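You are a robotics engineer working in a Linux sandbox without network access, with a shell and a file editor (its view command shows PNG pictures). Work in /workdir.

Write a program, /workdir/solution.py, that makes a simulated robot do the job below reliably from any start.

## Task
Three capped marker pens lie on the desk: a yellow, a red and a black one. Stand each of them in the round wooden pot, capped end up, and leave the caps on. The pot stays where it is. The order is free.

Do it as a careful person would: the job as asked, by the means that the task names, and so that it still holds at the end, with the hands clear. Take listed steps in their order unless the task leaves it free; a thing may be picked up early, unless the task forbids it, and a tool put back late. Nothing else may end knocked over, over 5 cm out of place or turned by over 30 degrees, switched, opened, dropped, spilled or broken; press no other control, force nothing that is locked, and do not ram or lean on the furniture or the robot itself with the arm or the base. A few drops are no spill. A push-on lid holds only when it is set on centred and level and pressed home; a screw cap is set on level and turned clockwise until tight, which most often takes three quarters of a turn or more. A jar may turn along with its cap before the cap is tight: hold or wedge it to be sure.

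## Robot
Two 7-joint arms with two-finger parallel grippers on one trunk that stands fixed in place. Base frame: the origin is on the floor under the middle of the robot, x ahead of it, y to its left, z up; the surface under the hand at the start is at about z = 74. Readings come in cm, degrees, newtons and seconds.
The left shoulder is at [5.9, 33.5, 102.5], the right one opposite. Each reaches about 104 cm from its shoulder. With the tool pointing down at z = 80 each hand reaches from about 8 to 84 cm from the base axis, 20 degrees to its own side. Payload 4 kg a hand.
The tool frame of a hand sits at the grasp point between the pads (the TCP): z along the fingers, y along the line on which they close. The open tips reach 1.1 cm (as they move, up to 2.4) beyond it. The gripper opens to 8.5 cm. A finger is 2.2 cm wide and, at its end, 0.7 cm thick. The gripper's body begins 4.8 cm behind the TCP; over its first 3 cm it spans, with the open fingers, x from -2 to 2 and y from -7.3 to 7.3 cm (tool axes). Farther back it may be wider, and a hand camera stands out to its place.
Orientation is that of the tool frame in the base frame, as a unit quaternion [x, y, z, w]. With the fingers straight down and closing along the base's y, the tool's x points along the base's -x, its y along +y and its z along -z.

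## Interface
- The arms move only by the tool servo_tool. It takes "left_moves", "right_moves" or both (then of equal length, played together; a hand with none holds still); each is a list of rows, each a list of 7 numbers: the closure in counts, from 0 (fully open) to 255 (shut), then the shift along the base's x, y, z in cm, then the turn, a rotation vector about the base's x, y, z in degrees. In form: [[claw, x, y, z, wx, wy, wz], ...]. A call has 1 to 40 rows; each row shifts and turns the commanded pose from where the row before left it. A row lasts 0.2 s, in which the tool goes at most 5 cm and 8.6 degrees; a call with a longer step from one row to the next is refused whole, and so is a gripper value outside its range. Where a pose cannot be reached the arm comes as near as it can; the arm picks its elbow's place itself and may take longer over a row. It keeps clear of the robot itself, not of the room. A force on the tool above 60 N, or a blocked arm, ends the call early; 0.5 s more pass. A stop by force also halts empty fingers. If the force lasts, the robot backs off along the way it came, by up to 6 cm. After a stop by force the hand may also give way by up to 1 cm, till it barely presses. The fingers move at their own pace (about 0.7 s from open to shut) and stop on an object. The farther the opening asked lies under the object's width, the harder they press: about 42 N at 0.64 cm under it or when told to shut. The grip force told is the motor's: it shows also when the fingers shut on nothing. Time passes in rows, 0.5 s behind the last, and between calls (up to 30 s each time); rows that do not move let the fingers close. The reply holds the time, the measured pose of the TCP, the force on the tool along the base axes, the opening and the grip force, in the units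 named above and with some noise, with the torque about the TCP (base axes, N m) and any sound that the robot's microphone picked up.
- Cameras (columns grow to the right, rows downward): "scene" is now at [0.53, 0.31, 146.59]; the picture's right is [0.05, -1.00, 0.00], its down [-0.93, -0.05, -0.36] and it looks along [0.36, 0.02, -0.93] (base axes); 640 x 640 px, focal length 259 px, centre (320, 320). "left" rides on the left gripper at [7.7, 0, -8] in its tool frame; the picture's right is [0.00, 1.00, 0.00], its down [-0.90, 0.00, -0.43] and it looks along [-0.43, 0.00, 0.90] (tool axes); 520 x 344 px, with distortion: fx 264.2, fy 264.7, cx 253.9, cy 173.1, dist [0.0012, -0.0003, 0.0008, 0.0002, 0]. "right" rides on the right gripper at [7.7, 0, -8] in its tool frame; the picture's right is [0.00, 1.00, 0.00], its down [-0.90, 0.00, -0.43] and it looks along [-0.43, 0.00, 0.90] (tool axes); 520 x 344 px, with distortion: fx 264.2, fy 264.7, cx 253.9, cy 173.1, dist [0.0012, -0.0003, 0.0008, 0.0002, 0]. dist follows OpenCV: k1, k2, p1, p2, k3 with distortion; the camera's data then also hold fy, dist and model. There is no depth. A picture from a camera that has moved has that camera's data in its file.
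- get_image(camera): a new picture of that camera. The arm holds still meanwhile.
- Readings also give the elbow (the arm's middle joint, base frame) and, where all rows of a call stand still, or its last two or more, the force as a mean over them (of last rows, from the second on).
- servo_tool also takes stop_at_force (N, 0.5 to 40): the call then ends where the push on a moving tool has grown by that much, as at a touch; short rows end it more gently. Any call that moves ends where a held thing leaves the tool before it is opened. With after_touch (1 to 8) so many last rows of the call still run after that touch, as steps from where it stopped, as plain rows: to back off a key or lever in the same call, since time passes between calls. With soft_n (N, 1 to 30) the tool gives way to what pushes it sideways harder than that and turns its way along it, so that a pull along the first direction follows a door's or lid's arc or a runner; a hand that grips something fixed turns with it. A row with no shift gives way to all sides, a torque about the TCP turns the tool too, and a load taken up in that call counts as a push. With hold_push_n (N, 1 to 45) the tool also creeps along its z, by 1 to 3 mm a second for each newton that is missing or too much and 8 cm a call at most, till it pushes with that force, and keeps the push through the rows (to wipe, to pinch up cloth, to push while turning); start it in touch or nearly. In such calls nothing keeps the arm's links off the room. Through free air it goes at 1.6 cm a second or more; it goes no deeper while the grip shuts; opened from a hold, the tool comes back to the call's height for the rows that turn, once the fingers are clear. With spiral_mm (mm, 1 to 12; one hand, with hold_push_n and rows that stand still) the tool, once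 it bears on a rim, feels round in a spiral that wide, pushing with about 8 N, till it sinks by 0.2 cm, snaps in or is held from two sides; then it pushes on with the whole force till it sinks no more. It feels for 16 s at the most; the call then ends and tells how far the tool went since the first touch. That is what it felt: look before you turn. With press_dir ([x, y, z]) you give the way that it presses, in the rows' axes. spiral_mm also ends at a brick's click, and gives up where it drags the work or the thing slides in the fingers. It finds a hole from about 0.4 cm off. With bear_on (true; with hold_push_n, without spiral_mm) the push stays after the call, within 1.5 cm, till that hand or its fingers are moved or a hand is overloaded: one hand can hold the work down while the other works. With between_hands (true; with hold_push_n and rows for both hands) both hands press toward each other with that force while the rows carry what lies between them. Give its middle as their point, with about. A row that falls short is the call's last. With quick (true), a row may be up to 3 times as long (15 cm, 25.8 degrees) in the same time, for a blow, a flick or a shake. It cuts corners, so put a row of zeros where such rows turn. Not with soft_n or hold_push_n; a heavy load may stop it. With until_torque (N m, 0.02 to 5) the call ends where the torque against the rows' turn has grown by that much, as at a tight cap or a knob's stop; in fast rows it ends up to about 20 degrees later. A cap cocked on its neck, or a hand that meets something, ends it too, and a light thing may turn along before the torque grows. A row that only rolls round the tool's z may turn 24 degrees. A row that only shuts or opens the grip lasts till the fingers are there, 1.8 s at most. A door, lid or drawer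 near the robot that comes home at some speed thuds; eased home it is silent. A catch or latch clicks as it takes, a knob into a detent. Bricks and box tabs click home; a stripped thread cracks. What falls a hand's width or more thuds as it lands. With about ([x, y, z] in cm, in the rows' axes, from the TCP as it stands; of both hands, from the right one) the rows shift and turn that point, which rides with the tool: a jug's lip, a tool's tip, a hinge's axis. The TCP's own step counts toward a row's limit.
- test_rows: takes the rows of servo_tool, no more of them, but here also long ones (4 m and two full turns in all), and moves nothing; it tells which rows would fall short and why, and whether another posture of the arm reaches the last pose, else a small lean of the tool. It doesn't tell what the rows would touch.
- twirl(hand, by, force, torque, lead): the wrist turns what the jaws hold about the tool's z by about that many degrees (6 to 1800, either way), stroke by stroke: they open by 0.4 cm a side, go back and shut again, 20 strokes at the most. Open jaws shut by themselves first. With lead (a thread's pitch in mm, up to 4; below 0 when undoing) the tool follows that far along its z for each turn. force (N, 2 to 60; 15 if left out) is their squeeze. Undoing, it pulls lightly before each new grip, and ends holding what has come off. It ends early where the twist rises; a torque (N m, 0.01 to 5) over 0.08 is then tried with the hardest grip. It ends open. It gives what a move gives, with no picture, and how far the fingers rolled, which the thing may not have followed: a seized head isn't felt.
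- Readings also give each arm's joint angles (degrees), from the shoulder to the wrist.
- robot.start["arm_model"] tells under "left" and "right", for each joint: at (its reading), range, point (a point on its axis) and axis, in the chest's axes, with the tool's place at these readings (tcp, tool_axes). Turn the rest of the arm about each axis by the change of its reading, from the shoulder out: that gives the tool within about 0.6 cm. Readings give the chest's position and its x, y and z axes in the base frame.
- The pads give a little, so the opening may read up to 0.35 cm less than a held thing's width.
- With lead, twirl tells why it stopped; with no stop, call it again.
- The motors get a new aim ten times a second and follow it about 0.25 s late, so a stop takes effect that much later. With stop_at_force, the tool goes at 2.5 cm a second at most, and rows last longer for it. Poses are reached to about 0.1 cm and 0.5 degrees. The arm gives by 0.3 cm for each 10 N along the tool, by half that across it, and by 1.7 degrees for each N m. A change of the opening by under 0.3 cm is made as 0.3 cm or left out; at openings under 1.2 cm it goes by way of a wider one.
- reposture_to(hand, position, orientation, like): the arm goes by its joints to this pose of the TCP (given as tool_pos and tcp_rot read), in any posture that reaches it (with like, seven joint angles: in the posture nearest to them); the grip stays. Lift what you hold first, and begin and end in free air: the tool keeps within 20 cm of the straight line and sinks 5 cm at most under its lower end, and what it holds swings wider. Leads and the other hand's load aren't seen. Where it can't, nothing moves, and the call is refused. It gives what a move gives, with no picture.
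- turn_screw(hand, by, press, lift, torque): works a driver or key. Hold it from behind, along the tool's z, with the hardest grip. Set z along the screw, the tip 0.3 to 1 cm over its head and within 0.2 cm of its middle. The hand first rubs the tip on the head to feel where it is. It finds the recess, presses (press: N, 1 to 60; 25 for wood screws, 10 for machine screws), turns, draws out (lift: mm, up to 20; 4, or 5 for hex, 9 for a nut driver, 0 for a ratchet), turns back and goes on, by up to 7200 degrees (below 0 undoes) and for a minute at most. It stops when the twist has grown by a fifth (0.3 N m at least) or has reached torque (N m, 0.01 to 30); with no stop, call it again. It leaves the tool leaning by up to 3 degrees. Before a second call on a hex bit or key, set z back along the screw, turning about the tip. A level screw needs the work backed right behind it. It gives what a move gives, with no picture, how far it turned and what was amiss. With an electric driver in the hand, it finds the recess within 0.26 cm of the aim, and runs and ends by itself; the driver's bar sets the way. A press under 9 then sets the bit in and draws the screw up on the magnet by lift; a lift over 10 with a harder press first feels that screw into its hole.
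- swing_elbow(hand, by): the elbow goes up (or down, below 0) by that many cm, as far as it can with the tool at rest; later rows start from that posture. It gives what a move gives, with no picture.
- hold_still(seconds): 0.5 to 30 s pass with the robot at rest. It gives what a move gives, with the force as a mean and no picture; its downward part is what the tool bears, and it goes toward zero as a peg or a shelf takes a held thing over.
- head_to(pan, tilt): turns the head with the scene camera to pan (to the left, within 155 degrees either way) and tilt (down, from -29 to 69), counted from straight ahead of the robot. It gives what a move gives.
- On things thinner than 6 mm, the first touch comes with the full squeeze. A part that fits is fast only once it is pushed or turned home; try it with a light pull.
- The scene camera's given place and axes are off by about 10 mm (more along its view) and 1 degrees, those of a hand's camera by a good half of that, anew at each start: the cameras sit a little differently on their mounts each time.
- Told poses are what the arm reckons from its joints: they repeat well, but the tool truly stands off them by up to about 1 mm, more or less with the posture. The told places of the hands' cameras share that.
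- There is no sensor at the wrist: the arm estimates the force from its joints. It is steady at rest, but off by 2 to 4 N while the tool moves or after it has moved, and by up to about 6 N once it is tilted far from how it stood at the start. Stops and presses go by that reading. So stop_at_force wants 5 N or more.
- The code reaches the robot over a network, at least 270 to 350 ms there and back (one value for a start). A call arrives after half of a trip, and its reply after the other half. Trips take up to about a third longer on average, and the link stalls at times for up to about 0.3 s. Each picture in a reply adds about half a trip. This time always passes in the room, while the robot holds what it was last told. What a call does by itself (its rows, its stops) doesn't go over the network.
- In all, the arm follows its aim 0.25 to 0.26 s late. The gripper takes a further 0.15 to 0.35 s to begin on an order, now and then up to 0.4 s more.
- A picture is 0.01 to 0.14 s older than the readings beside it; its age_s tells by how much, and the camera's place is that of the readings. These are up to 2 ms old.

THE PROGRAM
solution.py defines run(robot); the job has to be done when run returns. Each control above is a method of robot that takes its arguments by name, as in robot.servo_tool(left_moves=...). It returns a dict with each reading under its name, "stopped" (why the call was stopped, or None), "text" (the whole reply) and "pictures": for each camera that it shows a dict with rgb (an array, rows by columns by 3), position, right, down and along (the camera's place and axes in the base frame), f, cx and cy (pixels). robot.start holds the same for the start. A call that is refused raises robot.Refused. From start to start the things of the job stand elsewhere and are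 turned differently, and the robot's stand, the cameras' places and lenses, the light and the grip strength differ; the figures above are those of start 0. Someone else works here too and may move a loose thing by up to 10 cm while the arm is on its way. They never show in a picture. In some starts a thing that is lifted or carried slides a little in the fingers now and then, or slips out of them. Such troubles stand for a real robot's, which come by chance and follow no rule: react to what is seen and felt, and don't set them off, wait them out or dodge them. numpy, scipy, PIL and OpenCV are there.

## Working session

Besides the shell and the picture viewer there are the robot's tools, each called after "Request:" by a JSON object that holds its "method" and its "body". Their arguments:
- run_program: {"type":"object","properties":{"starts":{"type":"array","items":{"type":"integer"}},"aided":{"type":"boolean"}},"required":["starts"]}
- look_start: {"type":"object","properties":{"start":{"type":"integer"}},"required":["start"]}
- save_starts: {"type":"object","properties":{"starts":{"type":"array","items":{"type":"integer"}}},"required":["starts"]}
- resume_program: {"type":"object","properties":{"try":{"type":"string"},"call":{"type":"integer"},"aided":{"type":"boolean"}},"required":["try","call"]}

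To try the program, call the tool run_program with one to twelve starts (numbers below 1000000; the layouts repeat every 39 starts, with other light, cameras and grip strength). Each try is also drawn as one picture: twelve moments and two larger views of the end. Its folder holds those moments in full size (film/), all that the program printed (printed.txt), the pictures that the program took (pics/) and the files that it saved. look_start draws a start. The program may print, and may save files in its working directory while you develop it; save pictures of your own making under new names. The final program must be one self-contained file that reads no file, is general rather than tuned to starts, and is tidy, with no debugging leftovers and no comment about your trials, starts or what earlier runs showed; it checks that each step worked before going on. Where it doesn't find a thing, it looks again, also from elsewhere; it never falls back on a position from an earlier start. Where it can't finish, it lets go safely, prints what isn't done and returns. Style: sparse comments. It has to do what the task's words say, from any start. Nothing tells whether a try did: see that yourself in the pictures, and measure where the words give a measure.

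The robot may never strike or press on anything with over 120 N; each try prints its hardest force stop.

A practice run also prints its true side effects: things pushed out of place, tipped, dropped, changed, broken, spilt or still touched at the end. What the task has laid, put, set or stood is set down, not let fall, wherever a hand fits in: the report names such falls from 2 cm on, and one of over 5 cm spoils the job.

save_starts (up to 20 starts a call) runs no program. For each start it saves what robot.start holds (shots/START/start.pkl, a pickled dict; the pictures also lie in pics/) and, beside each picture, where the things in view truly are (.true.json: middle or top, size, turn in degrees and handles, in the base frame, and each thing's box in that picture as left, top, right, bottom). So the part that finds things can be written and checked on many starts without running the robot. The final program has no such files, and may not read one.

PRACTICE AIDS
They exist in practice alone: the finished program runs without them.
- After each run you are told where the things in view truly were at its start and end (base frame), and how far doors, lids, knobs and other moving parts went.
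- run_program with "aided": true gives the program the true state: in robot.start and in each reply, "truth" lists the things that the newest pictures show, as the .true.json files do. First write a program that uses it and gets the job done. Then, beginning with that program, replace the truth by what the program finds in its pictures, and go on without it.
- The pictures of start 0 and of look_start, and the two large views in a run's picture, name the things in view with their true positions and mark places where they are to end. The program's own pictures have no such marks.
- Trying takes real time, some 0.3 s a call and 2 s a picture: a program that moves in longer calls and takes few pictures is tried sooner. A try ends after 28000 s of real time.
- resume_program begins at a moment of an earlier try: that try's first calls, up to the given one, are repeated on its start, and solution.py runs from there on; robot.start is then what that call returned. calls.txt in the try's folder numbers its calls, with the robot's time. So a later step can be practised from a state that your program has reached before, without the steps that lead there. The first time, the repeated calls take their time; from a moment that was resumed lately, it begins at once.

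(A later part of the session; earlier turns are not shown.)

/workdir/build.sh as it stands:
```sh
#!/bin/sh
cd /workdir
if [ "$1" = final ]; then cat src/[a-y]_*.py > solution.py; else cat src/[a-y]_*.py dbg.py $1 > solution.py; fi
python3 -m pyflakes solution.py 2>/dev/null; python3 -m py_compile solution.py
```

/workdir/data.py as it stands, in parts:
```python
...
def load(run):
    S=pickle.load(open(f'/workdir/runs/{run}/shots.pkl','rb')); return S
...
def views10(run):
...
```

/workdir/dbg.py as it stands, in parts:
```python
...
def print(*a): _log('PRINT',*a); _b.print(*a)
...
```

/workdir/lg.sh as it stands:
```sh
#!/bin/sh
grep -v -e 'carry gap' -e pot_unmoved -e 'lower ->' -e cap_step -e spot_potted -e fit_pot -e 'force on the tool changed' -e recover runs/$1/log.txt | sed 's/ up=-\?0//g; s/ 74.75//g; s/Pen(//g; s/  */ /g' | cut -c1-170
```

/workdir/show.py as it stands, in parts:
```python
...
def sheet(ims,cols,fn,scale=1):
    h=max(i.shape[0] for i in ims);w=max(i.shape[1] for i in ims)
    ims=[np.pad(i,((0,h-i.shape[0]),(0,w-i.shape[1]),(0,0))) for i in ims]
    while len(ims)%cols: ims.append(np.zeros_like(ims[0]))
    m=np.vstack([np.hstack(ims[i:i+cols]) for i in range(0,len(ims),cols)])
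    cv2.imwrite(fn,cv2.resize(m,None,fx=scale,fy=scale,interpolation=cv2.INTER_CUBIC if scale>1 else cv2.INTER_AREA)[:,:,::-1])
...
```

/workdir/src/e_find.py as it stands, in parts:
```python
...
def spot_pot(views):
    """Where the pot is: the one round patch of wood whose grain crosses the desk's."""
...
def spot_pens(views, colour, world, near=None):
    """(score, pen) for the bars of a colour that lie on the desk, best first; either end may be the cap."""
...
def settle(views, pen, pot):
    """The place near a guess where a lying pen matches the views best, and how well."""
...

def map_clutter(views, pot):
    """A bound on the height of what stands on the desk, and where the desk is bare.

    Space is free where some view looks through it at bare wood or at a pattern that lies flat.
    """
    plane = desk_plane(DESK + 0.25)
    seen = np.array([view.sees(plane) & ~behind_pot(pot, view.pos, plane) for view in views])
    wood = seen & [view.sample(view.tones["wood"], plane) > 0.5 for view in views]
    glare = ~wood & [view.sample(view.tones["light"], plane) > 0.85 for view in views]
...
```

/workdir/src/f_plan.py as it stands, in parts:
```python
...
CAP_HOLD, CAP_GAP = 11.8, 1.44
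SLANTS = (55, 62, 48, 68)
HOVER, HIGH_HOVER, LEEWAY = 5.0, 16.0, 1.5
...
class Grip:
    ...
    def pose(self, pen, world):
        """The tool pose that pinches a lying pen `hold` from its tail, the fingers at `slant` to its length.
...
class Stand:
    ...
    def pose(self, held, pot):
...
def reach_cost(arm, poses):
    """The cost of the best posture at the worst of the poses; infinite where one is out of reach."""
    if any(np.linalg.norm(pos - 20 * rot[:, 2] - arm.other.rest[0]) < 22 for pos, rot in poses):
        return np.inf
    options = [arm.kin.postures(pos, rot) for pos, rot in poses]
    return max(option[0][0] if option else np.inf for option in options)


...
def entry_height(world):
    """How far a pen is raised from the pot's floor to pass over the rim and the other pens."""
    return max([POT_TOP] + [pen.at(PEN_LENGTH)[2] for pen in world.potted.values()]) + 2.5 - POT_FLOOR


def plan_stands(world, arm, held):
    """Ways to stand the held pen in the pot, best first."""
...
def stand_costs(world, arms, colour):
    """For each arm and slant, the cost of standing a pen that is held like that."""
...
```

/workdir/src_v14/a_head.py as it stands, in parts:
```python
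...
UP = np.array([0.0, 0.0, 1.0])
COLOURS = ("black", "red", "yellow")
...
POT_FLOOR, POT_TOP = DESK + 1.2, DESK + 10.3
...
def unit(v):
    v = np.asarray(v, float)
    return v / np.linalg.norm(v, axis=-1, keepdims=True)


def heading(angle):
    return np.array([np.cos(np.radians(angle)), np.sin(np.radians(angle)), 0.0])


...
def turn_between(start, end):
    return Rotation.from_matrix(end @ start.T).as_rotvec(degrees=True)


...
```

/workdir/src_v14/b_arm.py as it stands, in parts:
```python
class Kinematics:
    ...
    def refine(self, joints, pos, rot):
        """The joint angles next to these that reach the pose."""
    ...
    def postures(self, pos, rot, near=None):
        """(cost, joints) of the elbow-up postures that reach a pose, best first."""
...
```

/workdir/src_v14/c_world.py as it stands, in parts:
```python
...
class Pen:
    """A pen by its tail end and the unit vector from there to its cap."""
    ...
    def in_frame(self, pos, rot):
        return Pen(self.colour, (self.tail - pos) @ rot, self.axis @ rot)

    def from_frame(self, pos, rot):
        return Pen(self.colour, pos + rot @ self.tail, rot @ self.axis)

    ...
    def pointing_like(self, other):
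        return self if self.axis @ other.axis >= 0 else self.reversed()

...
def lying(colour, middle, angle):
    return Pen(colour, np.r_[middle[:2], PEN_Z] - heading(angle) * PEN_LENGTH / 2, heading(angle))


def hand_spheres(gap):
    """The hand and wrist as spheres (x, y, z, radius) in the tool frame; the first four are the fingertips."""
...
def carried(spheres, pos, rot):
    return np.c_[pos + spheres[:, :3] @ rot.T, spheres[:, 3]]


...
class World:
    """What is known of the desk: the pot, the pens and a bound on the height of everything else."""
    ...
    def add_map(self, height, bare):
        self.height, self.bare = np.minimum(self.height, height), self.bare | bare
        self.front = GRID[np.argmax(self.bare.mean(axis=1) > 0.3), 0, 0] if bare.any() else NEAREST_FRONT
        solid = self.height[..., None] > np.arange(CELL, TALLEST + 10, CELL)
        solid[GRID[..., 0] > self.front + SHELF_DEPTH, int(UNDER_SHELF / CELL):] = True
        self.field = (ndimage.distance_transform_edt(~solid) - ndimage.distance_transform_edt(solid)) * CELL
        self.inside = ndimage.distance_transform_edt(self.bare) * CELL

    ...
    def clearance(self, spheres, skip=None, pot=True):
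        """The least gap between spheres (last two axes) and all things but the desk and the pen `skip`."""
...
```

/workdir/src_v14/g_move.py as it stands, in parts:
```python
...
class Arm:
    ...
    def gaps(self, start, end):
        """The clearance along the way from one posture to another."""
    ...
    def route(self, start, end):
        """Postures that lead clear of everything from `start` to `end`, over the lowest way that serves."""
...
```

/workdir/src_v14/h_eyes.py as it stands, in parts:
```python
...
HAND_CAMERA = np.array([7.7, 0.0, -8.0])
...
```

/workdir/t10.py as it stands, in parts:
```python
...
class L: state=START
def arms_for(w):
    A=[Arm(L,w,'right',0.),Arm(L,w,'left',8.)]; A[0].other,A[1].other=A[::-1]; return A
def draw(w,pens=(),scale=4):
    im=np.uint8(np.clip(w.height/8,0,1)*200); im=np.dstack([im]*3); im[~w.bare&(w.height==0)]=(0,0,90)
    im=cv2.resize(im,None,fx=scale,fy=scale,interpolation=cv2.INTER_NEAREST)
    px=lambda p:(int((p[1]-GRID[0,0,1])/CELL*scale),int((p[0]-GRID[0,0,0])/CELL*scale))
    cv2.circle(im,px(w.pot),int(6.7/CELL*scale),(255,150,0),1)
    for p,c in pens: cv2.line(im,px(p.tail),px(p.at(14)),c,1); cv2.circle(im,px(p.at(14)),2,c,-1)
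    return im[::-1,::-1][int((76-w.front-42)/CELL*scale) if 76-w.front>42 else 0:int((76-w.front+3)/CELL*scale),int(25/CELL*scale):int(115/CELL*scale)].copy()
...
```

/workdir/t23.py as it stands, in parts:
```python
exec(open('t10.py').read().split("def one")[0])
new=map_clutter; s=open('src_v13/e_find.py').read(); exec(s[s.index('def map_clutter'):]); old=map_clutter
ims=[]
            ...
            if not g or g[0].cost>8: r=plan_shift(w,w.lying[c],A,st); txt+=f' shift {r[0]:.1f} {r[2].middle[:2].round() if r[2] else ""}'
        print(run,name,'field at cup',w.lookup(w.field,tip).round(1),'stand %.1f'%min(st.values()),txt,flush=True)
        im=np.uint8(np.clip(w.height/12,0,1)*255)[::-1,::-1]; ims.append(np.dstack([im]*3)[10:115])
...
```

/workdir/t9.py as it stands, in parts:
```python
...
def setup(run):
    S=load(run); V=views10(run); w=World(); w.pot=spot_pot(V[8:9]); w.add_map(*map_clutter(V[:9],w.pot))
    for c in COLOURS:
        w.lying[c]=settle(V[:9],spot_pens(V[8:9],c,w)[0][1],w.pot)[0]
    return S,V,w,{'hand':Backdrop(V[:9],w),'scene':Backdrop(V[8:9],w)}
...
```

Request:
{"method": "run_program", "body": {"starts": [408,402], "aided": true}}

```text
start 408: the program ran to its end; ended at 443 s after 181 calls; force stops 0; side effects: none; picture: runs/022_start408/film.png
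truly, at the start (base frame, cm): marker pen middle [35.0, 15.9, 74.7], turned 0.0 degrees; pen pot top [43.0, 5.0, 75.2], turned 0.0 degrees; marker pen middle [35.8, -15.5, 74.7], turned -1.0 degrees; marker pen middle [25.9, -20.6, 74.7], turned 0.0 degrees; tablet computer middle [55.7, 12.7, 84.1], turned -89.0 degrees; computer mouse middle [42.4, -34.1, 76.5], turned -150.0 degrees; near screen middle [71.7, -23.5, 113.6], turned -103.0 degrees; burl pen pot middle [43.0, 5.0, 79.1], turned 0.0 degrees; toy elephant middle [70.4, -18.4, 84.7], turned -70.0 degrees; audio interface monitor knob middle [66.1, -21.0, 78.2], turned to 135.0 degrees (shut 0.0, open 270.0); mouse mat middle [38.4, -32.6, 74.1], turned -4.0 degrees; three-way outlet splitter middle [60.2, -51.9, 75.4], turned 8.0 degrees; marker cap middle [35.0, 10.0, 74.8], turned 0.0 degrees; audio interface phantom switch middle [65.6, -13.5, 78.0], turned to -0.0 degrees (shut 0.0, open 50.0); marker cap middle [35.7, -21.4, 74.8], turned -1.0 degrees; far screen middle [71.2, 31.7, 113.6], turned -74.0 degrees
truly, at the end (base frame, cm): marker pen middle [40.5, 3.6, 81.3], turned 179.0 degrees; pen pot top [43.0, 5.0, 75.2], turned 0.0 degrees; marker pen middle [43.7, 7.6, 81.3], turned -175.0 degrees; marker pen middle [44.6, 2.7, 81.3], turned 150.0 degrees; headphones middle [39.1, 51.5, 78.6], turned -160.0 degrees; little desk lamp middle [59.8, 61.0, 101.7], turned 0.0 degrees; computer mouse middle [42.4, -34.1, 76.5], turned -150.0 degrees; mug middle [57.8, 43.2, 80.8], turned -55.0 degrees; far screen middle [71.2, 31.7, 113.6], turned -74.0 degrees; mouse mat middle [38.4, -32.6, 74.1], turned -4.0 degrees; near screen middle [71.7, -23.5, 113.6], turned -103.0 degrees; marker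 cap middle [44.4, 9.1, 87.0], turned -175.0 degrees; three-way outlet splitter middle [60.2, -51.9, 75.4], turned 8.0 degrees; tablet computer middle [55.7, 12.7, 84.1], turned -89.0 degrees; marker cap middle [39.6, 2.8, 87.1], turned 179.0 degrees
truly, parts that move: audio interface monitor knob turns from 0 (shut) to 270 (open) degrees: 135 at the start, 135 to 135 on the way, 135 at the end; audio interface phantom switch turns from 0 (shut) to 50 (open) degrees: -0 at the start, -0 to -0 on the way, -0 at the end; audio interface gain knob turns from 0 (shut) to 270 (open) degrees: 0 at the start, 0 to 0 on the way, 0 at the end
all three pens stand in the pot

start 402: the program ran to its end; ended at 558 s after 238 calls; force stops 0; side effects: none; picture: runs/022_start402/film.png
truly, at the start (base frame, cm): marker pen middle [35.0, 20.9, 74.7], turned 0.0 degrees; pen pot top [43.0, 10.0, 75.2], turned 0.0 degrees; marker pen middle [35.8, -10.5, 74.7], turned -1.0 degrees; marker pen middle [25.9, -15.6, 74.7], turned 0.0 degrees; tablet computer middle [55.7, 17.7, 84.1], turned -89.0 degrees; toy elephant middle [70.4, -13.4, 84.7], turned -70.0 degrees; burl pen pot middle [43.0, 10.0, 79.1], turned 0.0 degrees; audio interface monitor knob middle [66.1, -16.0, 78.2], turned to 135.0 degrees (shut 0.0, open 270.0); near screen middle [71.7, -18.5, 113.6], turned -103.0 degrees; audio interface phantom switch middle [65.6, -8.5, 78.0], turned to -0.0 degrees (shut 0.0, open 50.0); audio interface gain knob middle [66.1, -4.0, 78.2], turned to 0.0 degrees (shut 0.0, open 270.0); interface lead middle [60.8, -5.3, 74.5]; computer mouse middle [42.4, -29.1, 76.5], turned -150.0 degrees; marker cap middle [35.0, 15.0, 74.8], turned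 0.0 degrees; marker cap middle [35.7, -16.4, 74.8], turned -1.0 degrees; audio interface middle [73.5, -10.0, 77.5], turned -90.0 degrees
truly, at the end (base frame, cm): marker pen middle [41.1, 8.1, 81.2], turned 159.0 degrees; marker pen middle [43.5, 11.9, 81.3], turned -172.0 degrees; headphones middle [39.1, 56.5, 78.6], turned -160.0 degrees; far screen middle [71.2, 36.7, 113.6], turned -74.0 degrees; mug middle [57.8, 48.2, 80.8], turned -55.0 degrees; computer mouse middle [42.4, -29.1, 76.5], turned -150.0 degrees; marker cap middle [43.5, 11.9, 87.2], turned -172.0 degrees; mouse mat middle [38.4, -27.6, 74.1], turned -4.0 degrees; tablet computer middle [55.7, 17.7, 84.1], turned -89.0 degrees; three-way outlet splitter middle [60.2, -46.9, 75.4], turned 8.0 degrees; near screen middle [71.7, -18.5, 113.6], turned -103.0 degrees; marker cap middle [40.6, 6.4, 86.9], turned 159.0 degrees; marker cap middle [42.1, 5.6, 86.4], turned 144.0 degrees; burl pen pot middle [43.0, 10.0, 79.1], turned 0.0 degrees
truly, parts that move: audio interface monitor knob turns from 0 (shut) to 270 (open) degrees: 135 at the start, 135 to 135 on the way, 135 at the end; audio interface phantom switch turns from 0 (shut) to 50 (open) degrees: -0 at the start, -0 to -0 on the way, -0 at the end; audio interface gain knob turns from 0 (shut) to 270 (open) degrees: 0 at the start, 0 to 0 on the way, 0 at the end
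the yellow pen slipped out of the fingers; looking again
the yellow pen slipped out of the fingers; looking again
all three pens stand in the pot
```

```bash
cd /workdir && ./build.sh final && cmp solution.py cand_v2.py && cmp solution.py runs/021_start408/solution.py && echo "clean build restored" ; ls runs | tail -4; ./lg.sh 022_start408 | sed -n 8,60p
```

```text
clean build restored
021_start424
021_start425
022_start402
022_start408
 91.5 pick Grip(right 11.8 62 False c=1.8) red mid=[ 35.71 -16.55 ] b=-91 cap=True)
 102.8 measure_pen V14 red mid=[ 35.71 -16.55 ] b=-91 cap=True) -> red mid=[ 35.7 -16.27 ] b=-91 cap=True) 
 123.2 held 16 15 like 0.83 0.58 same
 131.4 put_in right Stand(75 75 c=0.1)
 173.8 plan_shift -> [3.94, Grip(right 7 72 True c=1.1), black mid=[ 37.85 -13.61 ] b=-60 cap=True)] 
 173.8 plan_shift -> [2.19, Grip(right 7 90 False c=0.0), yellow mid=[34.94 30.89] b=-75 cap=True)] 
 173.8 pick Grip(right 7 90 False c=0.0) yellow mid=[34.94 14.89] b=-90 cap=True)
 183.7 measure_pen V22 yellow mid=[34.94 14.89] b=-90 cap=True) -> yellow mid=[34.95 14.89] b=-90 cap=True) 
 191.6 lay Grip(right 7 90 False c=0.0) yellow mid=[34.94 30.89] b=-75 cap=True)
 219.3 measure_pen V24 yellow mid=[35. 31. ] b=-76 cap=True) 16 -> yellow mid=[34.82 31. ] b=-75 cap=True) 
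 219.3 pick Grip(right 11.8 55 False c=0.2) yellow mid=[34.82 31. ] b=-75 cap=True)
 226.4 measure_pen V26 yellow mid=[34.82 31. ] b=-75 cap=True) -> yellow mid=[34.82 31.09] b=-75 cap=True) 
 244.4 held 28 27 like 0.62 0.25 same
 251.7 put_in right Stand(90 210 c=0.2)
 290.2 plan_shift -> [4.02, Grip(right 7 72 True c=1.1), black mid=[ 37.85 -13.61 ] b=-60 cap=True)] 
 290.2 pick Grip(right 7 72 True c=1.1) black mid=[ 25.85 -21.61 ] b=-90 cap=True)
 302.0 measure_pen V34 black mid=[ 25.85 -21.61 ] b=-90 cap=True) -> black mid=[ 25.91 -21.37 ] b=-90 cap=True) 
 309.8 lay Grip(right 7 72 True c=1.1) black mid=[ 37.85 -13.61 ] b=-60 cap=True)
 309.8 short right hand would fall short: row 8 (row 8: joint 6, 7 at its end (1 is at the shoulder); short by 1.4 cm and 3.0 degrees; another posture of the arm reaches 
 311.1 REFUSED reposture_to it found no way there; nothing moved
 344.0 measure_pen V36 black mid=[ 37.75 -13.5 ] b=-60 cap=True) 16 -> black mid=[ 37.86 -13.54 ] b=-60 cap=True) 
 344.0 pick Grip(right 11.8 55 False c=0.3) black mid=[ 37.86 -13.54 ] b=-60 cap=True)
 361.6 measure_pen V38 black mid=[ 37.86 -13.54 ] b=-60 cap=True) -> black mid=[ 37.77 -13.43 ] b=-60 cap=True) 
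 382.1 held 40 39 like 0.58 0.39 same
 389.3 put_in right Stand(75 -45 c=0.2)
 442.6 PRINT all three pens stand in the pot
 442.6 END [black mid=[44.61 2.3 82.19] b=-58 up=76 cap=True), red mid=[43.99 7.91 82.2 ] b=70 up=76 cap=True), yellow mid=[40.45 3.34 82.21] b=-146 up=77 cap=True)] [42.
```

```bash
cd /workdir && ./lg.sh 022_start402 | sed -n 8,70p; sed -n 120,260p runs/021_start402/calls.txt | awk '{printf "%s:%s:%s ", $1,$2,substr($4,1,5)}'
```

```text
 79.8 pick Grip(right 11.8 62 False c=1.6) red mid=[ 35.76 -11.63 ] b=-91 cap=True)
 92.0 measure_pen V14 red mid=[ 35.76 -11.63 ] b=-91 cap=True) -> red mid=[ 35.8 -11.36 ] b=-91 cap=True) 
 110.3 held 16 15 like 0.72 0.10 same
 117.7 put_in right Stand(75 75 c=0.1)
 161.5 plan_shift -> [2.55, Grip(right 7 72 True c=0.7), black mid=[33.93 -6.6 ] b=-75 cap=True)] 
 161.5 plan_shift -> [2.66, Grip(right 7 90 False c=0.0), yellow mid=[33. 31.86] b=-120 cap=True)] 
 161.5 pick Grip(right 7 72 True c=0.7) black mid=[ 25.93 -16.6 ] b=-90 cap=True)
 173.6 measure_pen V22 black mid=[ 25.93 -16.6 ] b=-90 cap=True) -> black mid=[ 25.9 -16.5 ] b=-90 cap=True) 
 181.6 lay Grip(right 7 72 True c=0.7) black mid=[33.93 -6.6 ] b=-75 cap=True)
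 201.7 measure_pen V24 black mid=[34. -6.75] b=-76 cap=True) 16 -> black mid=[33.94 -6.46] b=-75 cap=True) 
 201.7 pick Grip(right 11.8 55 False c=0.1) black mid=[33.94 -6.46] b=-75 cap=True)
 209.2 measure_pen V26 black mid=[33.94 -6.46] b=-75 cap=True) -> black mid=[33.92 -6.39] b=-75 cap=True) 
 227.1 held 28 27 like 0.73 0.35 same
 233.5 put_in right Stand(90 210 c=0.1)
 278.3 plan_shift -> [5.38, Grip(right 7 90 False c=0.0), yellow mid=[33. 31.86] b=-90 cap=True)] 
 278.3 pick Grip(right 7 90 False c=0.0) yellow mid=[35. 19.86] b=-90 cap=True)
 287.3 measure_pen V34 yellow mid=[35. 19.86] b=-90 cap=True) -> yellow mid=[35.02 19.78] b=-90 cap=True) 
 295.4 lay Grip(right 7 90 False c=0.0) yellow mid=[33. 31.86] b=-90 cap=True)
 324.4 measure_pen V36 yellow mid=[33. 32.25] b=-92 cap=True) 16 -> yellow mid=[33.05 32.04] b=-90 cap=True) 
 324.4 pick Grip(right 11.8 48 False c=3.4) yellow mid=[33.05 32.04] b=-90 cap=True)
 335.4 measure_pen V38 yellow mid=[33.05 32.04] b=-90 cap=True) -> yellow mid=[33.11 32.2 ] b=-90 cap=True) 
 343.4 PRINT the yellow pen slipped out of the fingers; looking again
 367.5 measure_pen V40 yellow mid=[33.25 32.25] b=-88 cap=True) 16 -> yellow mid=[33.08 32.02] b=-90 cap=True) 
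 375.9 pick Grip(right 11.8 55 False c=4.0) yellow mid=[33.08 32.02] b=-90 cap=True)
 386.0 measure_pen V44 yellow mid=[33.08 32.02] b=-90 cap=True) -> yellow mid=[33.13 32.14] b=-90 cap=True) 
 397.9 ! servo_tool stopped in row 6 (right hand): the held thing left the tool; the commanded [] [array([33.97, 29.92, 82.18])] [array([-0.8, -0.3, -1.7])]
 397.9 PRINT the yellow pen slipped out of the fingers; looking again
 456.4 calibrate -> [ 0.13 -0.04 0.56 0.4 -0.54 0.03] 
 460.7 measure_pen V55 yellow mid=[34.5 35. ] b=-100 cap=True) 16 -> yellow mid=[34.53 35.05] b=-101 cap=True) 
 474.8 pick Grip(right 11.8 62 False c=4.0) yellow mid=[34.53 35.05] b=-101 cap=True)
 484.2 measure_pen V59 yellow mid=[34.53 35.05] b=-101 cap=True) -> yellow mid=[34.54 34.97] b=-101 cap=True) 
 501.0 held 61 60 like 0.53 0.18 same
 507.4 put_in right Stand(90 190 c=3.3)
 557.5 PRINT all three pens stand in the pot
 557.5 END [black mid=[42.43 6.88 82.19] b=-101 up=76 cap=True), red mid=[43.26 11.25 82.37] b=81 up=84 cap=True), yellow mid=[41.39 7.3 82.19] b=-122 up=76 cap=True)] [4
120:295.9:servo 121:297.4:servo 122:298.8:servo 123:304.0:repos 124:305.8:repos 125:306.2:get_i 126:313.2:repos 127:313.5:get_i 128:328.7:repos 129:329.1:get_i 130:331.1:repos 131:331.5:get_i 132:333.1:servo 133:335.0:servo 134:336.8:servo 135:338.4:servo 136:339.5:servo 137:341.3:servo 138:341.7:test_ 139:349.5:servo 140:349.8:get_i 141:350.3:get_i 142:350.9:test_ 143:354.7:servo 144:355.0:get_i 145:356.2:servo 146:362.9:servo 147:367.3:servo 148:368.8:servo 149:370.8:servo 150:372.2:servo 151:377.6:repos 152:382.9:repos 153:383.3:get_i 154:390.2:repos 155:390.5:get_i 156:393.7:repos 157:394.0:get_i 158:396.8:servo 159:400.5:repos 160:400.8:get_i 161:402.8:repos 162:403.1:get_i 163:404.7:servo 164:406.5:servo 165:408.1:servo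 166:409.8:servo 167:410.9:servo 168:411.2:test_ 169:413.7:servo 170:415.7:servo 171:417.4:servo 172:418.9:servo 173:425.7:repos 174:428.3:repos 175:428.6:get_i 176:435.2:repos 177:439.4:repos 178:439.7:get_i 179:445.0:repos 180:445.3:get_i 181:447.9:repos 182:448.2:get_i 183:449.8:servo 184:451.5:servo 185:453.1:servo 186:454.7:servo 187:455.8:servo 188:457.6:servo 189:458.0:test_ 190:465.8:servo 191:466.1:get_i 192:466.6:get_i 193:468.6:servo 194:469.4:test_ 195:476.2:servo 196:476.6:test_ 197:479.4:servo 198:479.7:test_ 199:480.8:servo 200:483.0:servo 201:484.6:servo 202:486.1:servo 203:488.4:servo 204:493.6:repos 205:501.1:repos 206:501.4:get_i 207:506.2:repos 208:506.6:get_i 209:514.9:repos 210:515.2:get_i 211:519.6:repos 212:520.0:get_i 213:526.9:repos 214:527.3:get_i 215:529.6:repos 216:529.9:get_i 217:533.0:repos 218:533.3:get_i 219:535.6:repos 220:535.9:get_i 221:539.7:repos 222:540.0:get_i 223:545.4:repos 224:547.0:repos 225:547.3:get_i 226:551.1:repos 227:551.4:get_i 228:554.9:repos 229:561.5:repos 230:561.9:get_i 231:565.0:repos 232:565.3:get_i 233:574.7:repos 234:575.1:get_i 235:578.1:repos 236:578.5:get_i 237:580.1:servo 238:581.9:servo 239:583.5:servo 240:585.2:servo 241:586.2:servo 242:588.2:servo 243:589.6:servo 244:591.9:servo 245:596.1:repos 246:601.8:repos 247:602.1:get_i 248:608.4:repos 249:612.6:repos 250:613.0:get_i 251:615.8:repos 252:616.1:get_i 253:620.8:repos 254:621.1:get_i 255:623.2:servo 256:629.4:repos 257:629.7:get_i 258:632.8:repos 259:633.1:get_i 260:634.6:servo 
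```

```bash
cd /workdir && ls runs/021_start402/pics | grep png | tr '\n' ' '; echo; cat t10.py | head -60; cat show.py; f=$(ls runs/021_start402/pics/*.json | head -5 | tail -1); cat $f
```

```text
000_left.png 000_right.png 000_scene.png 004_right.png 007_right.png 009_right.png 012_right.png 014_right.png 017_right.png 019_right.png 022_right.png 027_scene.png 030_right.png 033_right.png 037_right.png 041_right.png 045_scene.png 047_right.png 059_scene.png 060_right.png 066_scene.png 077_scene.png 080_right.png 083_right.png 087_scene.png 089_right.png 102_scene.png 104_right.png 106_right.png 109_right.png 113_scene.png 115_right.png 125_scene.png 127_right.png 129_right.png 132_right.png 136_scene.png 138_right.png 152_scene.png 154_right.png 157_scene.png 159_right.png 169_scene.png 170_right.png 173_scene.png 183_scene.png 185_right.png 187_right.png 190_scene.png 192_right.png 206_scene.png 209_right.png 211_scene.png 213_right.png 222_scene.png 223_right.png 238_scene.png 240_left.png 242_left.png 244_left.png 246_left.png 249_left.png 251_left.png 253_left.png 255_left.png 258_scene.png 260_left.png 263_right.png 265_right.png 267_scene.png 269_right.png 280_scene.png 283_right.png 285_right.png 287_right.png 290_scene.png 292_right.png 305_scene.png 306_right.png 317_scene.png 327_scene.png 329_right.png 331_right.png 
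exec(open('t9.py').read().split("if __name__")[0])
class L: state=START
def arms_for(w):
    A=[Arm(L,w,'right',0.),Arm(L,w,'left',8.)]; A[0].other,A[1].other=A[::-1]; return A
def draw(w,pens=(),scale=4):
    im=np.uint8(np.clip(w.height/8,0,1)*200); im=np.dstack([im]*3); im[~w.bare&(w.height==0)]=(0,0,90)
    im=cv2.resize(im,None,fx=scale,fy=scale,interpolation=cv2.INTER_NEAREST)
    px=lambda p:(int((p[1]-GRID[0,0,1])/CELL*scale),int((p[0]-GRID[0,0,0])/CELL*scale))
    cv2.circle(im,px(w.pot),int(6.7/CELL*scale),(255,150,0),1)
    for p,c in pens: cv2.line(im,px(p.tail),px(p.at(14)),c,1); cv2.circle(im,px(p.at(14)),2,c,-1)
    return im[::-1,::-1][int((76-w.front-42)/CELL*scale) if 76-w.front>42 else 0:int((76-w.front+3)/CELL*scale),int(25/CELL*scale):int(115/CELL*scale)].copy()
def one(run):
    S,V,w,B=setup(run); A=arms_for(w); rng=np.random.default_rng(1); out=[]
    w.lying={}; standing=stand_costs(w,A,'red'); n=0
    while len(out)<50:
        c=w.pot+heading(rng.uniform(0,360))*rng.uniform(7,16); p=lying('red',c,rng.uniform(0,360))
        pts=p.at(np.linspace(0,14,15))
        if np.linalg.norm((pts-w.pot)[:,:2],axis=1).min()<6.8 or pts[:,0].min()<w.front or pts[:,0].max()>w.front+27 or w.lookup(w.field,pts+UP*3.5).min()<0: continue
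        w.lying={'red':p}
        ok=bool(plan_cap_grips(w,p,standing)) or np.isfinite(plan_shift(w,p,A,standing)[0])
        if not ok: print(run,p.middle,bearing(p.axis),len(plan_body_grips(w,p,A)))
        out.append((p,(0,255,0) if ok else (255,0,0)))
    print(run,sum(c[0]==0 for p,c in out),'of',len(out),flush=True)
    return draw(w,out)
if __name__=='__main__':

    ims=list(map(one,['014_start198','014_start168','014_start161','014_start156']))
    sheet(ims,2,'v/a.png',1)
import pickle,cv2,numpy as np,sys
def sheet(ims,cols,fn,scale=1):
    h=max(i.shape[0] for i in ims);w=max(i.shape[1] for i in ims)
    ims=[np.pad(i,((0,h-i.shape[0]),(0,w-i.shape[1]),(0,0))) for i in ims]
    while len(ims)%cols: ims.append(np.zeros_like(ims[0]))
    m=np.vstack([np.hstack(ims[i:i+cols]) for i in range(0,len(ims),cols)])
    cv2.imwrite(fn,cv2.resize(m,None,fx=scale,fy=scale,interpolation=cv2.INTER_CUBIC if scale>1 else cv2.INTER_AREA)[:,:,::-1])
if __name__=='__main__':
    S=pickle.load(open(sys.argv[1]+'/shots.pkl','rb'))
    idx=eval(sys.argv[2]) if len(sys.argv)>2 else range(len(S))
    ims=[]
    for i in idx:
        im=S[i]['rgb'].copy(); cv2.putText(im,f"{i} {S[i].get('tag','')}",(5,20),0,0.6,(0,255,0),2); ims.append(im)
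    sheet(ims,int(sys.argv[3]) if len(sys.argv)>3 else 3,'v/a.png',float(sys.argv[4]) if len(sys.argv)>4 else 1)
{"position": [43.45, -12.08, 107.94], "right": [0.2589, -0.9659, -0.0008], "down": [-0.871, -0.2338, 0.4321], "along": [-0.4175, -0.1112, -0.9019], "f": 264.2, "cx": 253.9, "cy": 173.1, "fy": 264.7, "dist": [0.0012, -0.0003, 0.0008, 0.0002, 0], "model": "radial", "age_s": 0.025}
```

```bash
cd /workdir && cat t9.py | head -40; python3 - <<'E'
import cv2,numpy as np
from show import sheet
ims=[]
for n in ('211_scene','213_right','222_scene','223_right'):
    im=cv2.imread(f'runs/021_start402/pics/{n}.png')[:,:,::-1]
    if 'scene' in n: im=im[130:474,60:580]
    ims.append(im.copy())
sheet(ims,2,'v/a.png',1.2)
E
cat runs/021_start402/pics/213_right.json; echo; cat runs/021_start402/pics/223_right.json
```

```text
exec(open('data.py').read())
def setup(run):
    S=load(run); V=views10(run); w=World(); w.pot=spot_pot(V[8:9]); w.add_map(*map_clutter(V[:9],w.pot))
    for c in COLOURS:
        w.lying[c]=settle(V[:9],spot_pens(V[8:9],c,w)[0][1],w.pot)[0]
    return S,V,w,{'hand':Backdrop(V[:9],w),'scene':Backdrop(V[8:9],w)}
def rep(v,w,B,true):
    B['scene' if v.camera=='scene' else 'hand'].apply(v)
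    f=spot_pens([v],'black',w,near=None if v.camera=='scene' else true.middle)
    if not f: return 'none'
    p,s=settle([v],f[0][1],w.pot)
    if p.axis@true.axis<0: p=p.reversed()
    d=p.middle-true.middle
    return f"spot {f[0][0]:.2f} 2nd {f[1][0] if len(f)>1 else 0:.2f} like {s:.2f} ax {d@true.axis:5.1f} lat {d@np.cross(UP,true.axis):5.2f} ang {wrap(bearing(p.axis)-bearing(true.axis)):5.1f} step {cap_step(v,p,w.pot):5.2f}"
if __name__=='__main__':
  for run in ('013_start171','013_start202','013_start158','013_start168'):
    S,V,w,B=setup(run)
    for p,v in zip(S,V):
        if p['tag']: print(run[9:],v.n,p['tag'][:8].ljust(8),rep(v,w,B,Pen('black',*p['place'])))
  S,V,w,B=setup('012_start198'); true=Pen('black',np.array([40.4,-26.1,74.75])-6*heading(-74),heading(-74))
  for i in (16,17,18,15,75,78,96,116,124,147,151,155): print(i,V[i].camera,rep(V[i],w,B,true))
{"position": [34.39, 25.18, 92.65], "right": [0.7046, -0.7096, 0.0026], "down": [-0.6998, -0.6954, -0.1638], "along": [0.118, 0.1136, -0.9865], "f": 264.2, "cx": 253.9, "cy": 173.1, "fy": 264.7, "dist": [0.0012, -0.0003, 0.0008, 0.0002, 0], "model": "radial", "age_s": 0.014}
{"position": [30.21, 22.59, 86.56], "right": [-0.9578, 0.2581, 0.1266], "down": [0.1465, 0.0595, 0.9874], "along": [0.2473, 0.9643, -0.0947], "f": 264.2, "cx": 253.9, "cy": 173.1, "fy": 264.7, "dist": [0.0012, -0.0003, 0.0008, 0.0002, 0], "model": "radial", "age_s": 0.031}
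```

View /workdir/v/a.png

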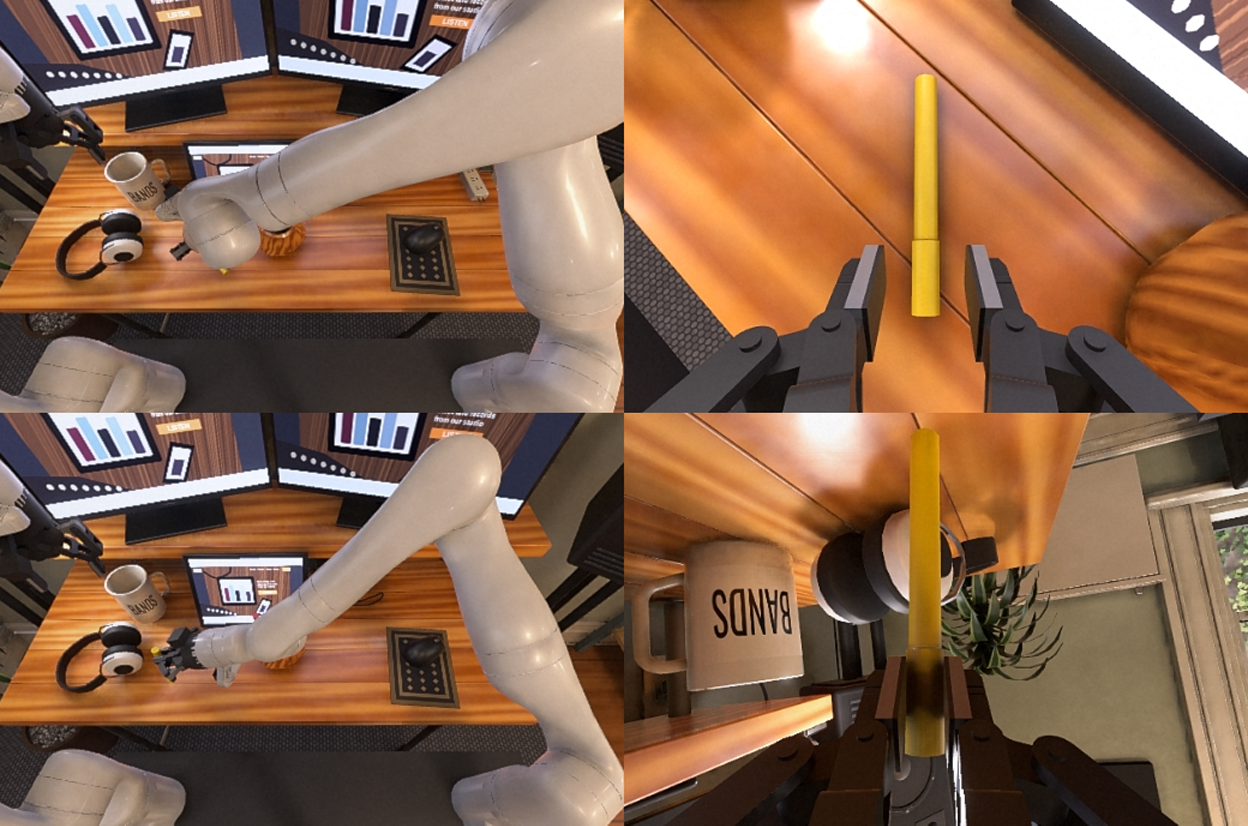

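```bash
cd /workdir && cat > t24.py <<'E'
exec(open('t10.py').read().split("def one")[0])
import json
S,V,w,B=setup('022_start402'); A=arms_for(w); arm=A[0]
def tool_of(fn):
    d=json.load(open(fn)); C=np.c_[d['right'],d['down'],d['along']]; M=np.c_[[0,1,0],[-0.9,0,-0.43],[-0.43,0,0.9]]
    rot=Rotation.from_matrix(C@np.linalg.inv(M)).as_matrix(); return np.array(d['position'])-rot@HAND_CAMERA,rot
pos,rot=tool_of('runs/021_start402/pics/223_right.json')
w.lying={}
def leaning(c,side):
    ax=unit(heading(side)*0.23+UP); return Pen(c,np.r_[w.pot[:2],POT_FLOOR+.2]+heading(side)*1.1,ax)
w.potted={'red':leaning('red',75),'black':leaning('black',215)}
st=dict(L.state); L.state=st
lp,lr=A[1].rest; st['left_tool_pos']=lp; st['left_tcp_rot']=Rotation.from_matrix(lr).as_quat(); st['right_finger_gap']=1.5
print(pos,rot.round(2),w.front,w.pot)
for slant in SLANTS:
    s=lying('yellow',w.pot,0); arm.held=s.in_frame(*Grip(arm,CAP_HOLD,slant).pose(s,w))
    stands=plan_stands(w,arm,arm.held)
    stand=min(stands,key=lambda x:np.linalg.norm(turn_between(x.pose(arm.held,w.pot)[1],rot)))
    p,r=stand.pose(arm.held,w.pot); off=np.linalg.norm(turn_between(r,rot))
    print(slant,stand,'off',round(off,1),'tail',arm.held.from_frame(pos,rot).tail.round(1))
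    if off>4: continue
    p=p+UP*entry_height(w)
    for c0,j0 in arm.kin.postures(pos,rot):
        j0=arm.kin.refine(j0,pos,rot); opts=arm.kin.postures(p,r,j0); out=[]
        for c,j in opts[:4]:
            e=arm.kin.refine(j,p,r); way=arm.route(j0,e); out.append(way and len(way))
        print('  ',round(c0,1),j0.round(),out,[round(o[0],1) for o in opts[:4]],arm.gaps(j0,e)[[0,-1]].round(1),e.round())
E
python3 t24.py
```

```text
[33.33 32.96 89.02] [[-0.24 -0.96  0.16]
 [-0.47  0.26  0.84]
 [-0.85  0.13 -0.51]] 23.5 [42.85  9.9  74.  ]
55 Stand(toward=np.float64(75.0), side=np.float64(-45.0), cost=np.float64(0.7025948493748901)) off 0.5 tail [32.6 36.1 76.8]
   0.1 [  51.   47.  -14.  104. -158.   28.  -10.] [2, 2, 2, 2] [np.float64(0.5), np.float64(0.5), np.float64(0.7), np.float64(0.8)] [2.7 4.4] [-13.  26. -45. 115. -77.  29. -66.]
   0.9 [ 30.  58. -50. 103. 162.  27.  51.] [None, 5, 5, None] [np.float64(3.4), np.float64(3.4), np.float64(3.6), np.float64(4.0)] [2.7 4.4] [ 41.  20.  26. 117. -90.  57. -62.]
   1.0 [ 26.  64. -60. 103. 151.  31.  68.] [4, 5, 5, None] [np.float64(3.4), np.float64(3.4), np.float64(3.6), np.float64(4.1)] [2.7 4.4] [ 41.  20.  26. 117. -90.  57. -62.]
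   1.6 [ 23.  70. -68. 103. 145.  36.  81.] [4, 5, 5, None] [np.float64(3.4), np.float64(3.5), np.float64(3.7), np.float64(4.2)] [2.7 4.4] [ 41.  20.  26. 117. -90.  57. -62.]
62 Stand(toward=np.float64(75.0), side=np.float64(-45.0), cost=np.float64(0.6934163690491015)) off 7.0 tail [32.2 34.7 76.7]
48 Stand(toward=np.float64(75.0), side=np.float64(-45.0), cost=np.float64(0.7421777191718821)) off 7.0 tail [33.  37.5 77.1]
68 Stand(toward=np.float64(75.0), side=np.float64(-45.0), cost=np.float64(0.7182271069887346)) off 13.0 tail [31.8 33.4 76.6]
```

```bash
cd /workdir && cat > t25.py <<'E'
exec(open('t10.py').read().split("def one")[0])
new=map_clutter; s=open('src_v13/e_find.py').read(); exec(s[s.index('def map_clutter'):]); old=map_clutter
ims=[]
for run in sys.argv[1:]:
    V=views10(run)[:9]; pot=spot_pot(V[8:9])
    for name,f in(('old',old),('new',new)):
        w=World(); w.pot=pot; w.add_map(*f(V,pot)); A=arms_for(w)
        for c in COLOURS:
            p=settle(V[:9],spot_pens(V[8:9],c,w)[0][1],w.pot)[0]; w.lying[c]=p.pointing_like(lying(c,pot,-90))
        del w.lying['red']; pen=w.lying['black']; st=stand_costs(w,A,'black')
        for sl in SLANTS:
            g=Grip(A[0],CAP_HOLD,sl); pos,rot=g.pose(pen,w); sp=carried(hand_spheres(g.gap),pos,rot)
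            print(run,name,sl,'stand %.1f'%st.get((A[0],sl),99),'gaps %.1f %.1f'%(w.clearance(sp[4:],'black'),w.clearance(sp[:4],'black')),'reach %.1f %.1f'%(reach_cost(A[0],[(pos,rot)]),reach_cost(A[0],[(pos+UP*HIGH_HOVER,rot)])),[o[1].round() for o in A[0].kin.postures(pos+UP*HIGH_HOVER,rot)[:1]])
        ims.append(draw(w,[(p,(255,255,0)) for p in w.lying.values()]))
print(A[0].kin.low,A[0].kin.high)
sheet(ims,2,'v/a.png',1)
E
python3 t25.py 022_start402 022_start408; for r in runs/019_* runs/021_*; do echo -n "${r#runs/}:$(wc -l < $r/calls.txt) "; done
```

```text
022_start402 old 55 stand 0.3 gaps 6.4 11.2 reach inf inf []
022_start402 old 62 stand 0.4 gaps 6.8 11.2 reach inf inf []
022_start402 old 48 stand 0.8 gaps 6.1 11.2 reach inf inf []
022_start402 old 68 stand 1.2 gaps 7.2 11.1 reach inf 1.6 [array([ -85.,   22., -106.,  139.,    1.,   39.,   69.])]
022_start402 new 55 stand 0.3 gaps 6.0 10.6 reach inf inf []
022_start402 new 62 stand 0.4 gaps 6.3 10.6 reach inf inf []
022_start402 new 48 stand 0.8 gaps 5.8 10.6 reach inf inf []
022_start402 new 68 stand 1.2 gaps 6.6 10.6 reach inf 1.6 [array([ -85.,   22., -106.,  139.,    1.,   39.,   69.])]
022_start408 old 55 stand 0.4 gaps 6.2 10.6 reach inf 1.5 [array([-90.,  17., -73., 139., -23.,  49., 124.])]
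022_start408 old 62 stand 0.4 gaps 6.4 10.6 reach inf 1.6 [array([-98.,  23., -96., 139.,  -8.,  44.,  97.])]
022_start408 old 48 stand 0.7 gaps 6.0 10.7 reach inf 1.3 [array([-82.,  21., -58., 139., -27.,  51., 134.])]
022_start408 old 68 stand 1.3 gaps 6.6 10.6 reach inf 1.5 [array([ -98.,   22., -104.,  138.,   -1.,   44.,   83.])]
022_start408 new 55 stand 0.4 gaps 5.5 9.9 reach inf 1.5 [array([-90.,  17., -73., 139., -23.,  49., 124.])]
022_start408 new 62 stand 0.4 gaps 5.5 9.9 reach inf 1.6 [array([-98.,  23., -96., 139.,  -8.,  44.,  97.])]
022_start408 new 48 stand 0.7 gaps 5.5 9.9 reach inf 1.3 [array([-82.,  21., -58., 139., -27.,  51., 134.])]
022_start408 new 68 stand 1.3 gaps 5.6 9.9 reach inf 1.5 [array([ -98.,   22., -104.,  138.,   -1.,   44.,   83.])]
[-175. -126. -175.    2. -175. -117. -175.] [175. 126. 175. 145. 175. 117. 175.]
019_start300:150 019_start301:151 019_start302:182 019_start303:155 019_start304:179 019_start305:162 019_start306:236 019_start307:179 019_start308:174 019_start309:160 019_start310:156 019_start311:176 021_start400:149 021_start401:148 021_start402:300 021_start403:153 021_start404:185 021_start405:158 021_start406:152 021_start407:148 021_start408:187 021_start423:253 021_start424:176 021_start425:177 
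```

View /workdir/v/a.png

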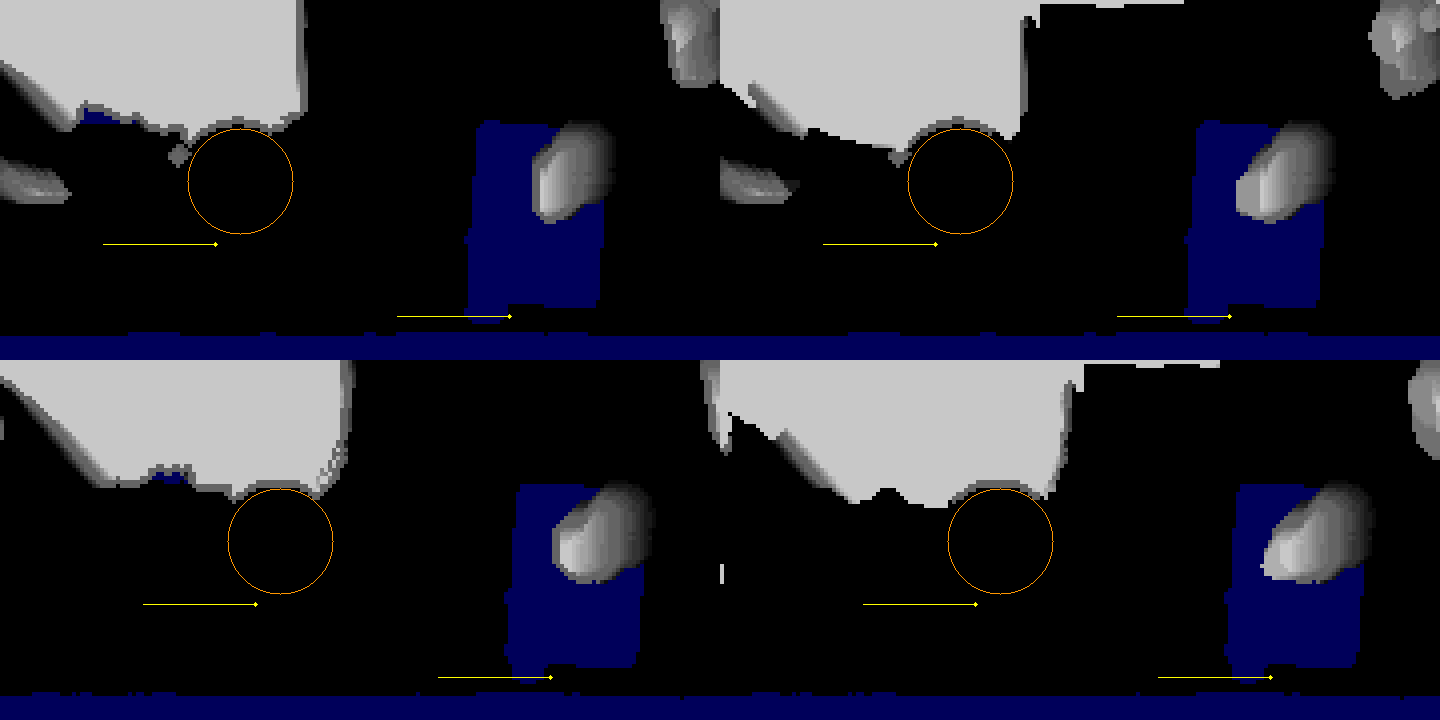

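```bash
cd /workdir && cat > x_probe.py <<'E'


def run(robot):
    s = robot.start
    print("joints", s["right_joint angles"], "pos", s["right_tool_pos"], "gap", s["right_finger_gap"])
    pos = np.array(s["right_tool_pos"])
    goal = pos + [42.85 + 1.0 - 32.6, 9.9 - 1.0 - 36.1, 91.8 - 76.8]
    def rows(*corners):
        out, here = [], pos
        for c in corners:
            n = int(np.linalg.norm(c - here) / 2) + 1
            out += [[255, *map(float, (c - here) / n), 0, 0, 0]] * n
            here = c
        return out
    r = rows(np.r_[pos[:2], goal[2]], goal)
    print(robot.test_rows(right_moves=r)["text"][:400])
    reply = robot.servo_tool(right_moves=r)
    print(reply["stopped"], reply["right_tool_pos"], goal, reply["right_joint angles"], reply["right_elbow"])
E
cat src/a_head.py x_probe.py > solution.py
```

```text
(no output)
```

Request:
{"method": "resume_program", "body": {"try": "021_start402", "call": 192, "aided": true}}

```text
start 402: the program ran to its end; ended at 473 s after 2 calls; force stops 0; side effects: desk marker/cap is still touched; picture: runs/023_start402/film.png
truly, at the start (base frame, cm): marker pen middle [35.0, 20.9, 74.7], turned 0.0 degrees; pen pot top [43.0, 10.0, 75.2], turned 0.0 degrees; marker pen middle [35.8, -10.5, 74.7], turned -1.0 degrees; marker pen middle [25.9, -15.6, 74.7], turned 0.0 degrees; tablet computer middle [55.7, 17.7, 84.1], turned -89.0 degrees; toy elephant middle [70.4, -13.4, 84.7], turned -70.0 degrees; burl pen pot middle [43.0, 10.0, 79.1], turned 0.0 degrees; audio interface monitor knob middle [66.1, -16.0, 78.2], turned to 135.0 degrees (shut 0.0, open 270.0); near screen middle [71.7, -18.5, 113.6], turned -103.0 degrees; audio interface phantom switch middle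 [65.6, -8.5, 78.0], turned to -0.0 degrees (shut 0.0, open 50.0); audio interface gain knob middle [66.1, -4.0, 78.2], turned to 0.0 degrees (shut 0.0, open 270.0); interface lead middle [60.8, -5.3, 74.5]; computer mouse middle [42.4, -29.1, 76.5], turned -150.0 degrees; marker cap middle [35.0, 15.0, 74.8], turned 0.0 degrees; marker cap middle [35.7, -16.4, 74.8], turned -1.0 degrees; audio interface middle [73.5, -10.0, 77.5], turned -90.0 degrees
truly, at the end (base frame, cm): marker pen middle [44.5, 8.5, 97.9], turned 165.0 degrees; pen pot top [43.0, 10.0, 75.2], turned 0.0 degrees; marker pen middle [43.7, 12.8, 81.3], turned -175.0 degrees; marker cap middle [45.1, 7.8, 103.8], turned 165.0 degrees; marker cap middle [39.6, 7.5, 87.0], turned -160.0 degrees; marker cap middle [43.9, 14.2, 87.0], turned -175.0 degrees; burl pen pot middle [43.0, 10.0, 79.1], turned 0.0 degrees; tablet computer middle [55.7, 17.7, 84.1], turned -89.0 degrees; headphones middle [39.1, 56.5, 78.6], turned -160.0 degrees; far screen middle [71.2, 36.7, 113.6], turned -74.0 degrees; interface lead middle [60.8, -5.3, 74.5]; mug middle [57.8, 48.2, 80.8], turned -55.0 degrees; little desk lamp middle [59.8, 66.0, 101.7], turned 0.0 degrees; near screen middle [71.7, -18.5, 113.6], turned -103.0 degrees; toy elephant middle [70.4, -13.4, 84.7], turned -70.0 degrees; audio interface monitor knob middle [66.1, -16.0, 78.2], turned to 135.0 degrees (shut 0.0, open 270.0)
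truly, parts that move: audio interface monitor knob turns from 0 (shut) to 270 (open) degrees: 135 at the start, 135 to 135 on the way, 135 at the end; audio interface phantom switch turns from 0 (shut) to 50 (open) degrees: -0 at the start, -0 to -0 on the way, -0 at the end; audio interface gain knob turns from 0 (shut) to 270 (open) degrees: 0 at the start, 0 to 0 on the way, 0 at the end
joints [32.7, 56.1, -45.4, 103.3, 166.9, 25.8, 42.6] pos [33.34, 33.04, 89.0] gap 1.6
every row is in reach
None [44.55, 5.84, 104.07] [ 44.59   5.84 104.  ] [-27.0, 41.0, -73.5, 114.6, 148.7, -9.9, 74.3] [29.69, -46.22, 134.69]
```

```bash
cd /workdir && ./build.sh final && cmp solution.py cand_v2.py && echo "clean build restored"
```

```text
clean build restored
```

```bash
cd /workdir && python3 - <<'E'
import glob,re,collections
C=collections.Counter()
for r in sorted(glob.glob('runs/019_*')+glob.glob('runs/021_*')):
    rows=[l.split() for l in open(r+'/calls.txt')]
    s=''.join(x[3][0] for x in rows)
    for m in re.finditer(r'gg([tsr]*)g',s):
        C[m.group(1)]+=1
        if len(m.group(1))>4: print(r,m.start()+1,m.group(1),float(rows[m.end()-1][1])-float(rows[m.start()+1][1]))
print(C)
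E
```

```text
runs/019_start305 139 tststs 9.899999999999977
runs/019_start307 140 tststs 10.199999999999989
runs/021_start402 191 stststsssssrr 34.799999999999955
runs/021_start402 272 tststststs 25.0
Counter({'tsts': 43, 'ts': 27, 'tststs': 2, 'stststsssssrr': 1, 'tststststs': 1})
```

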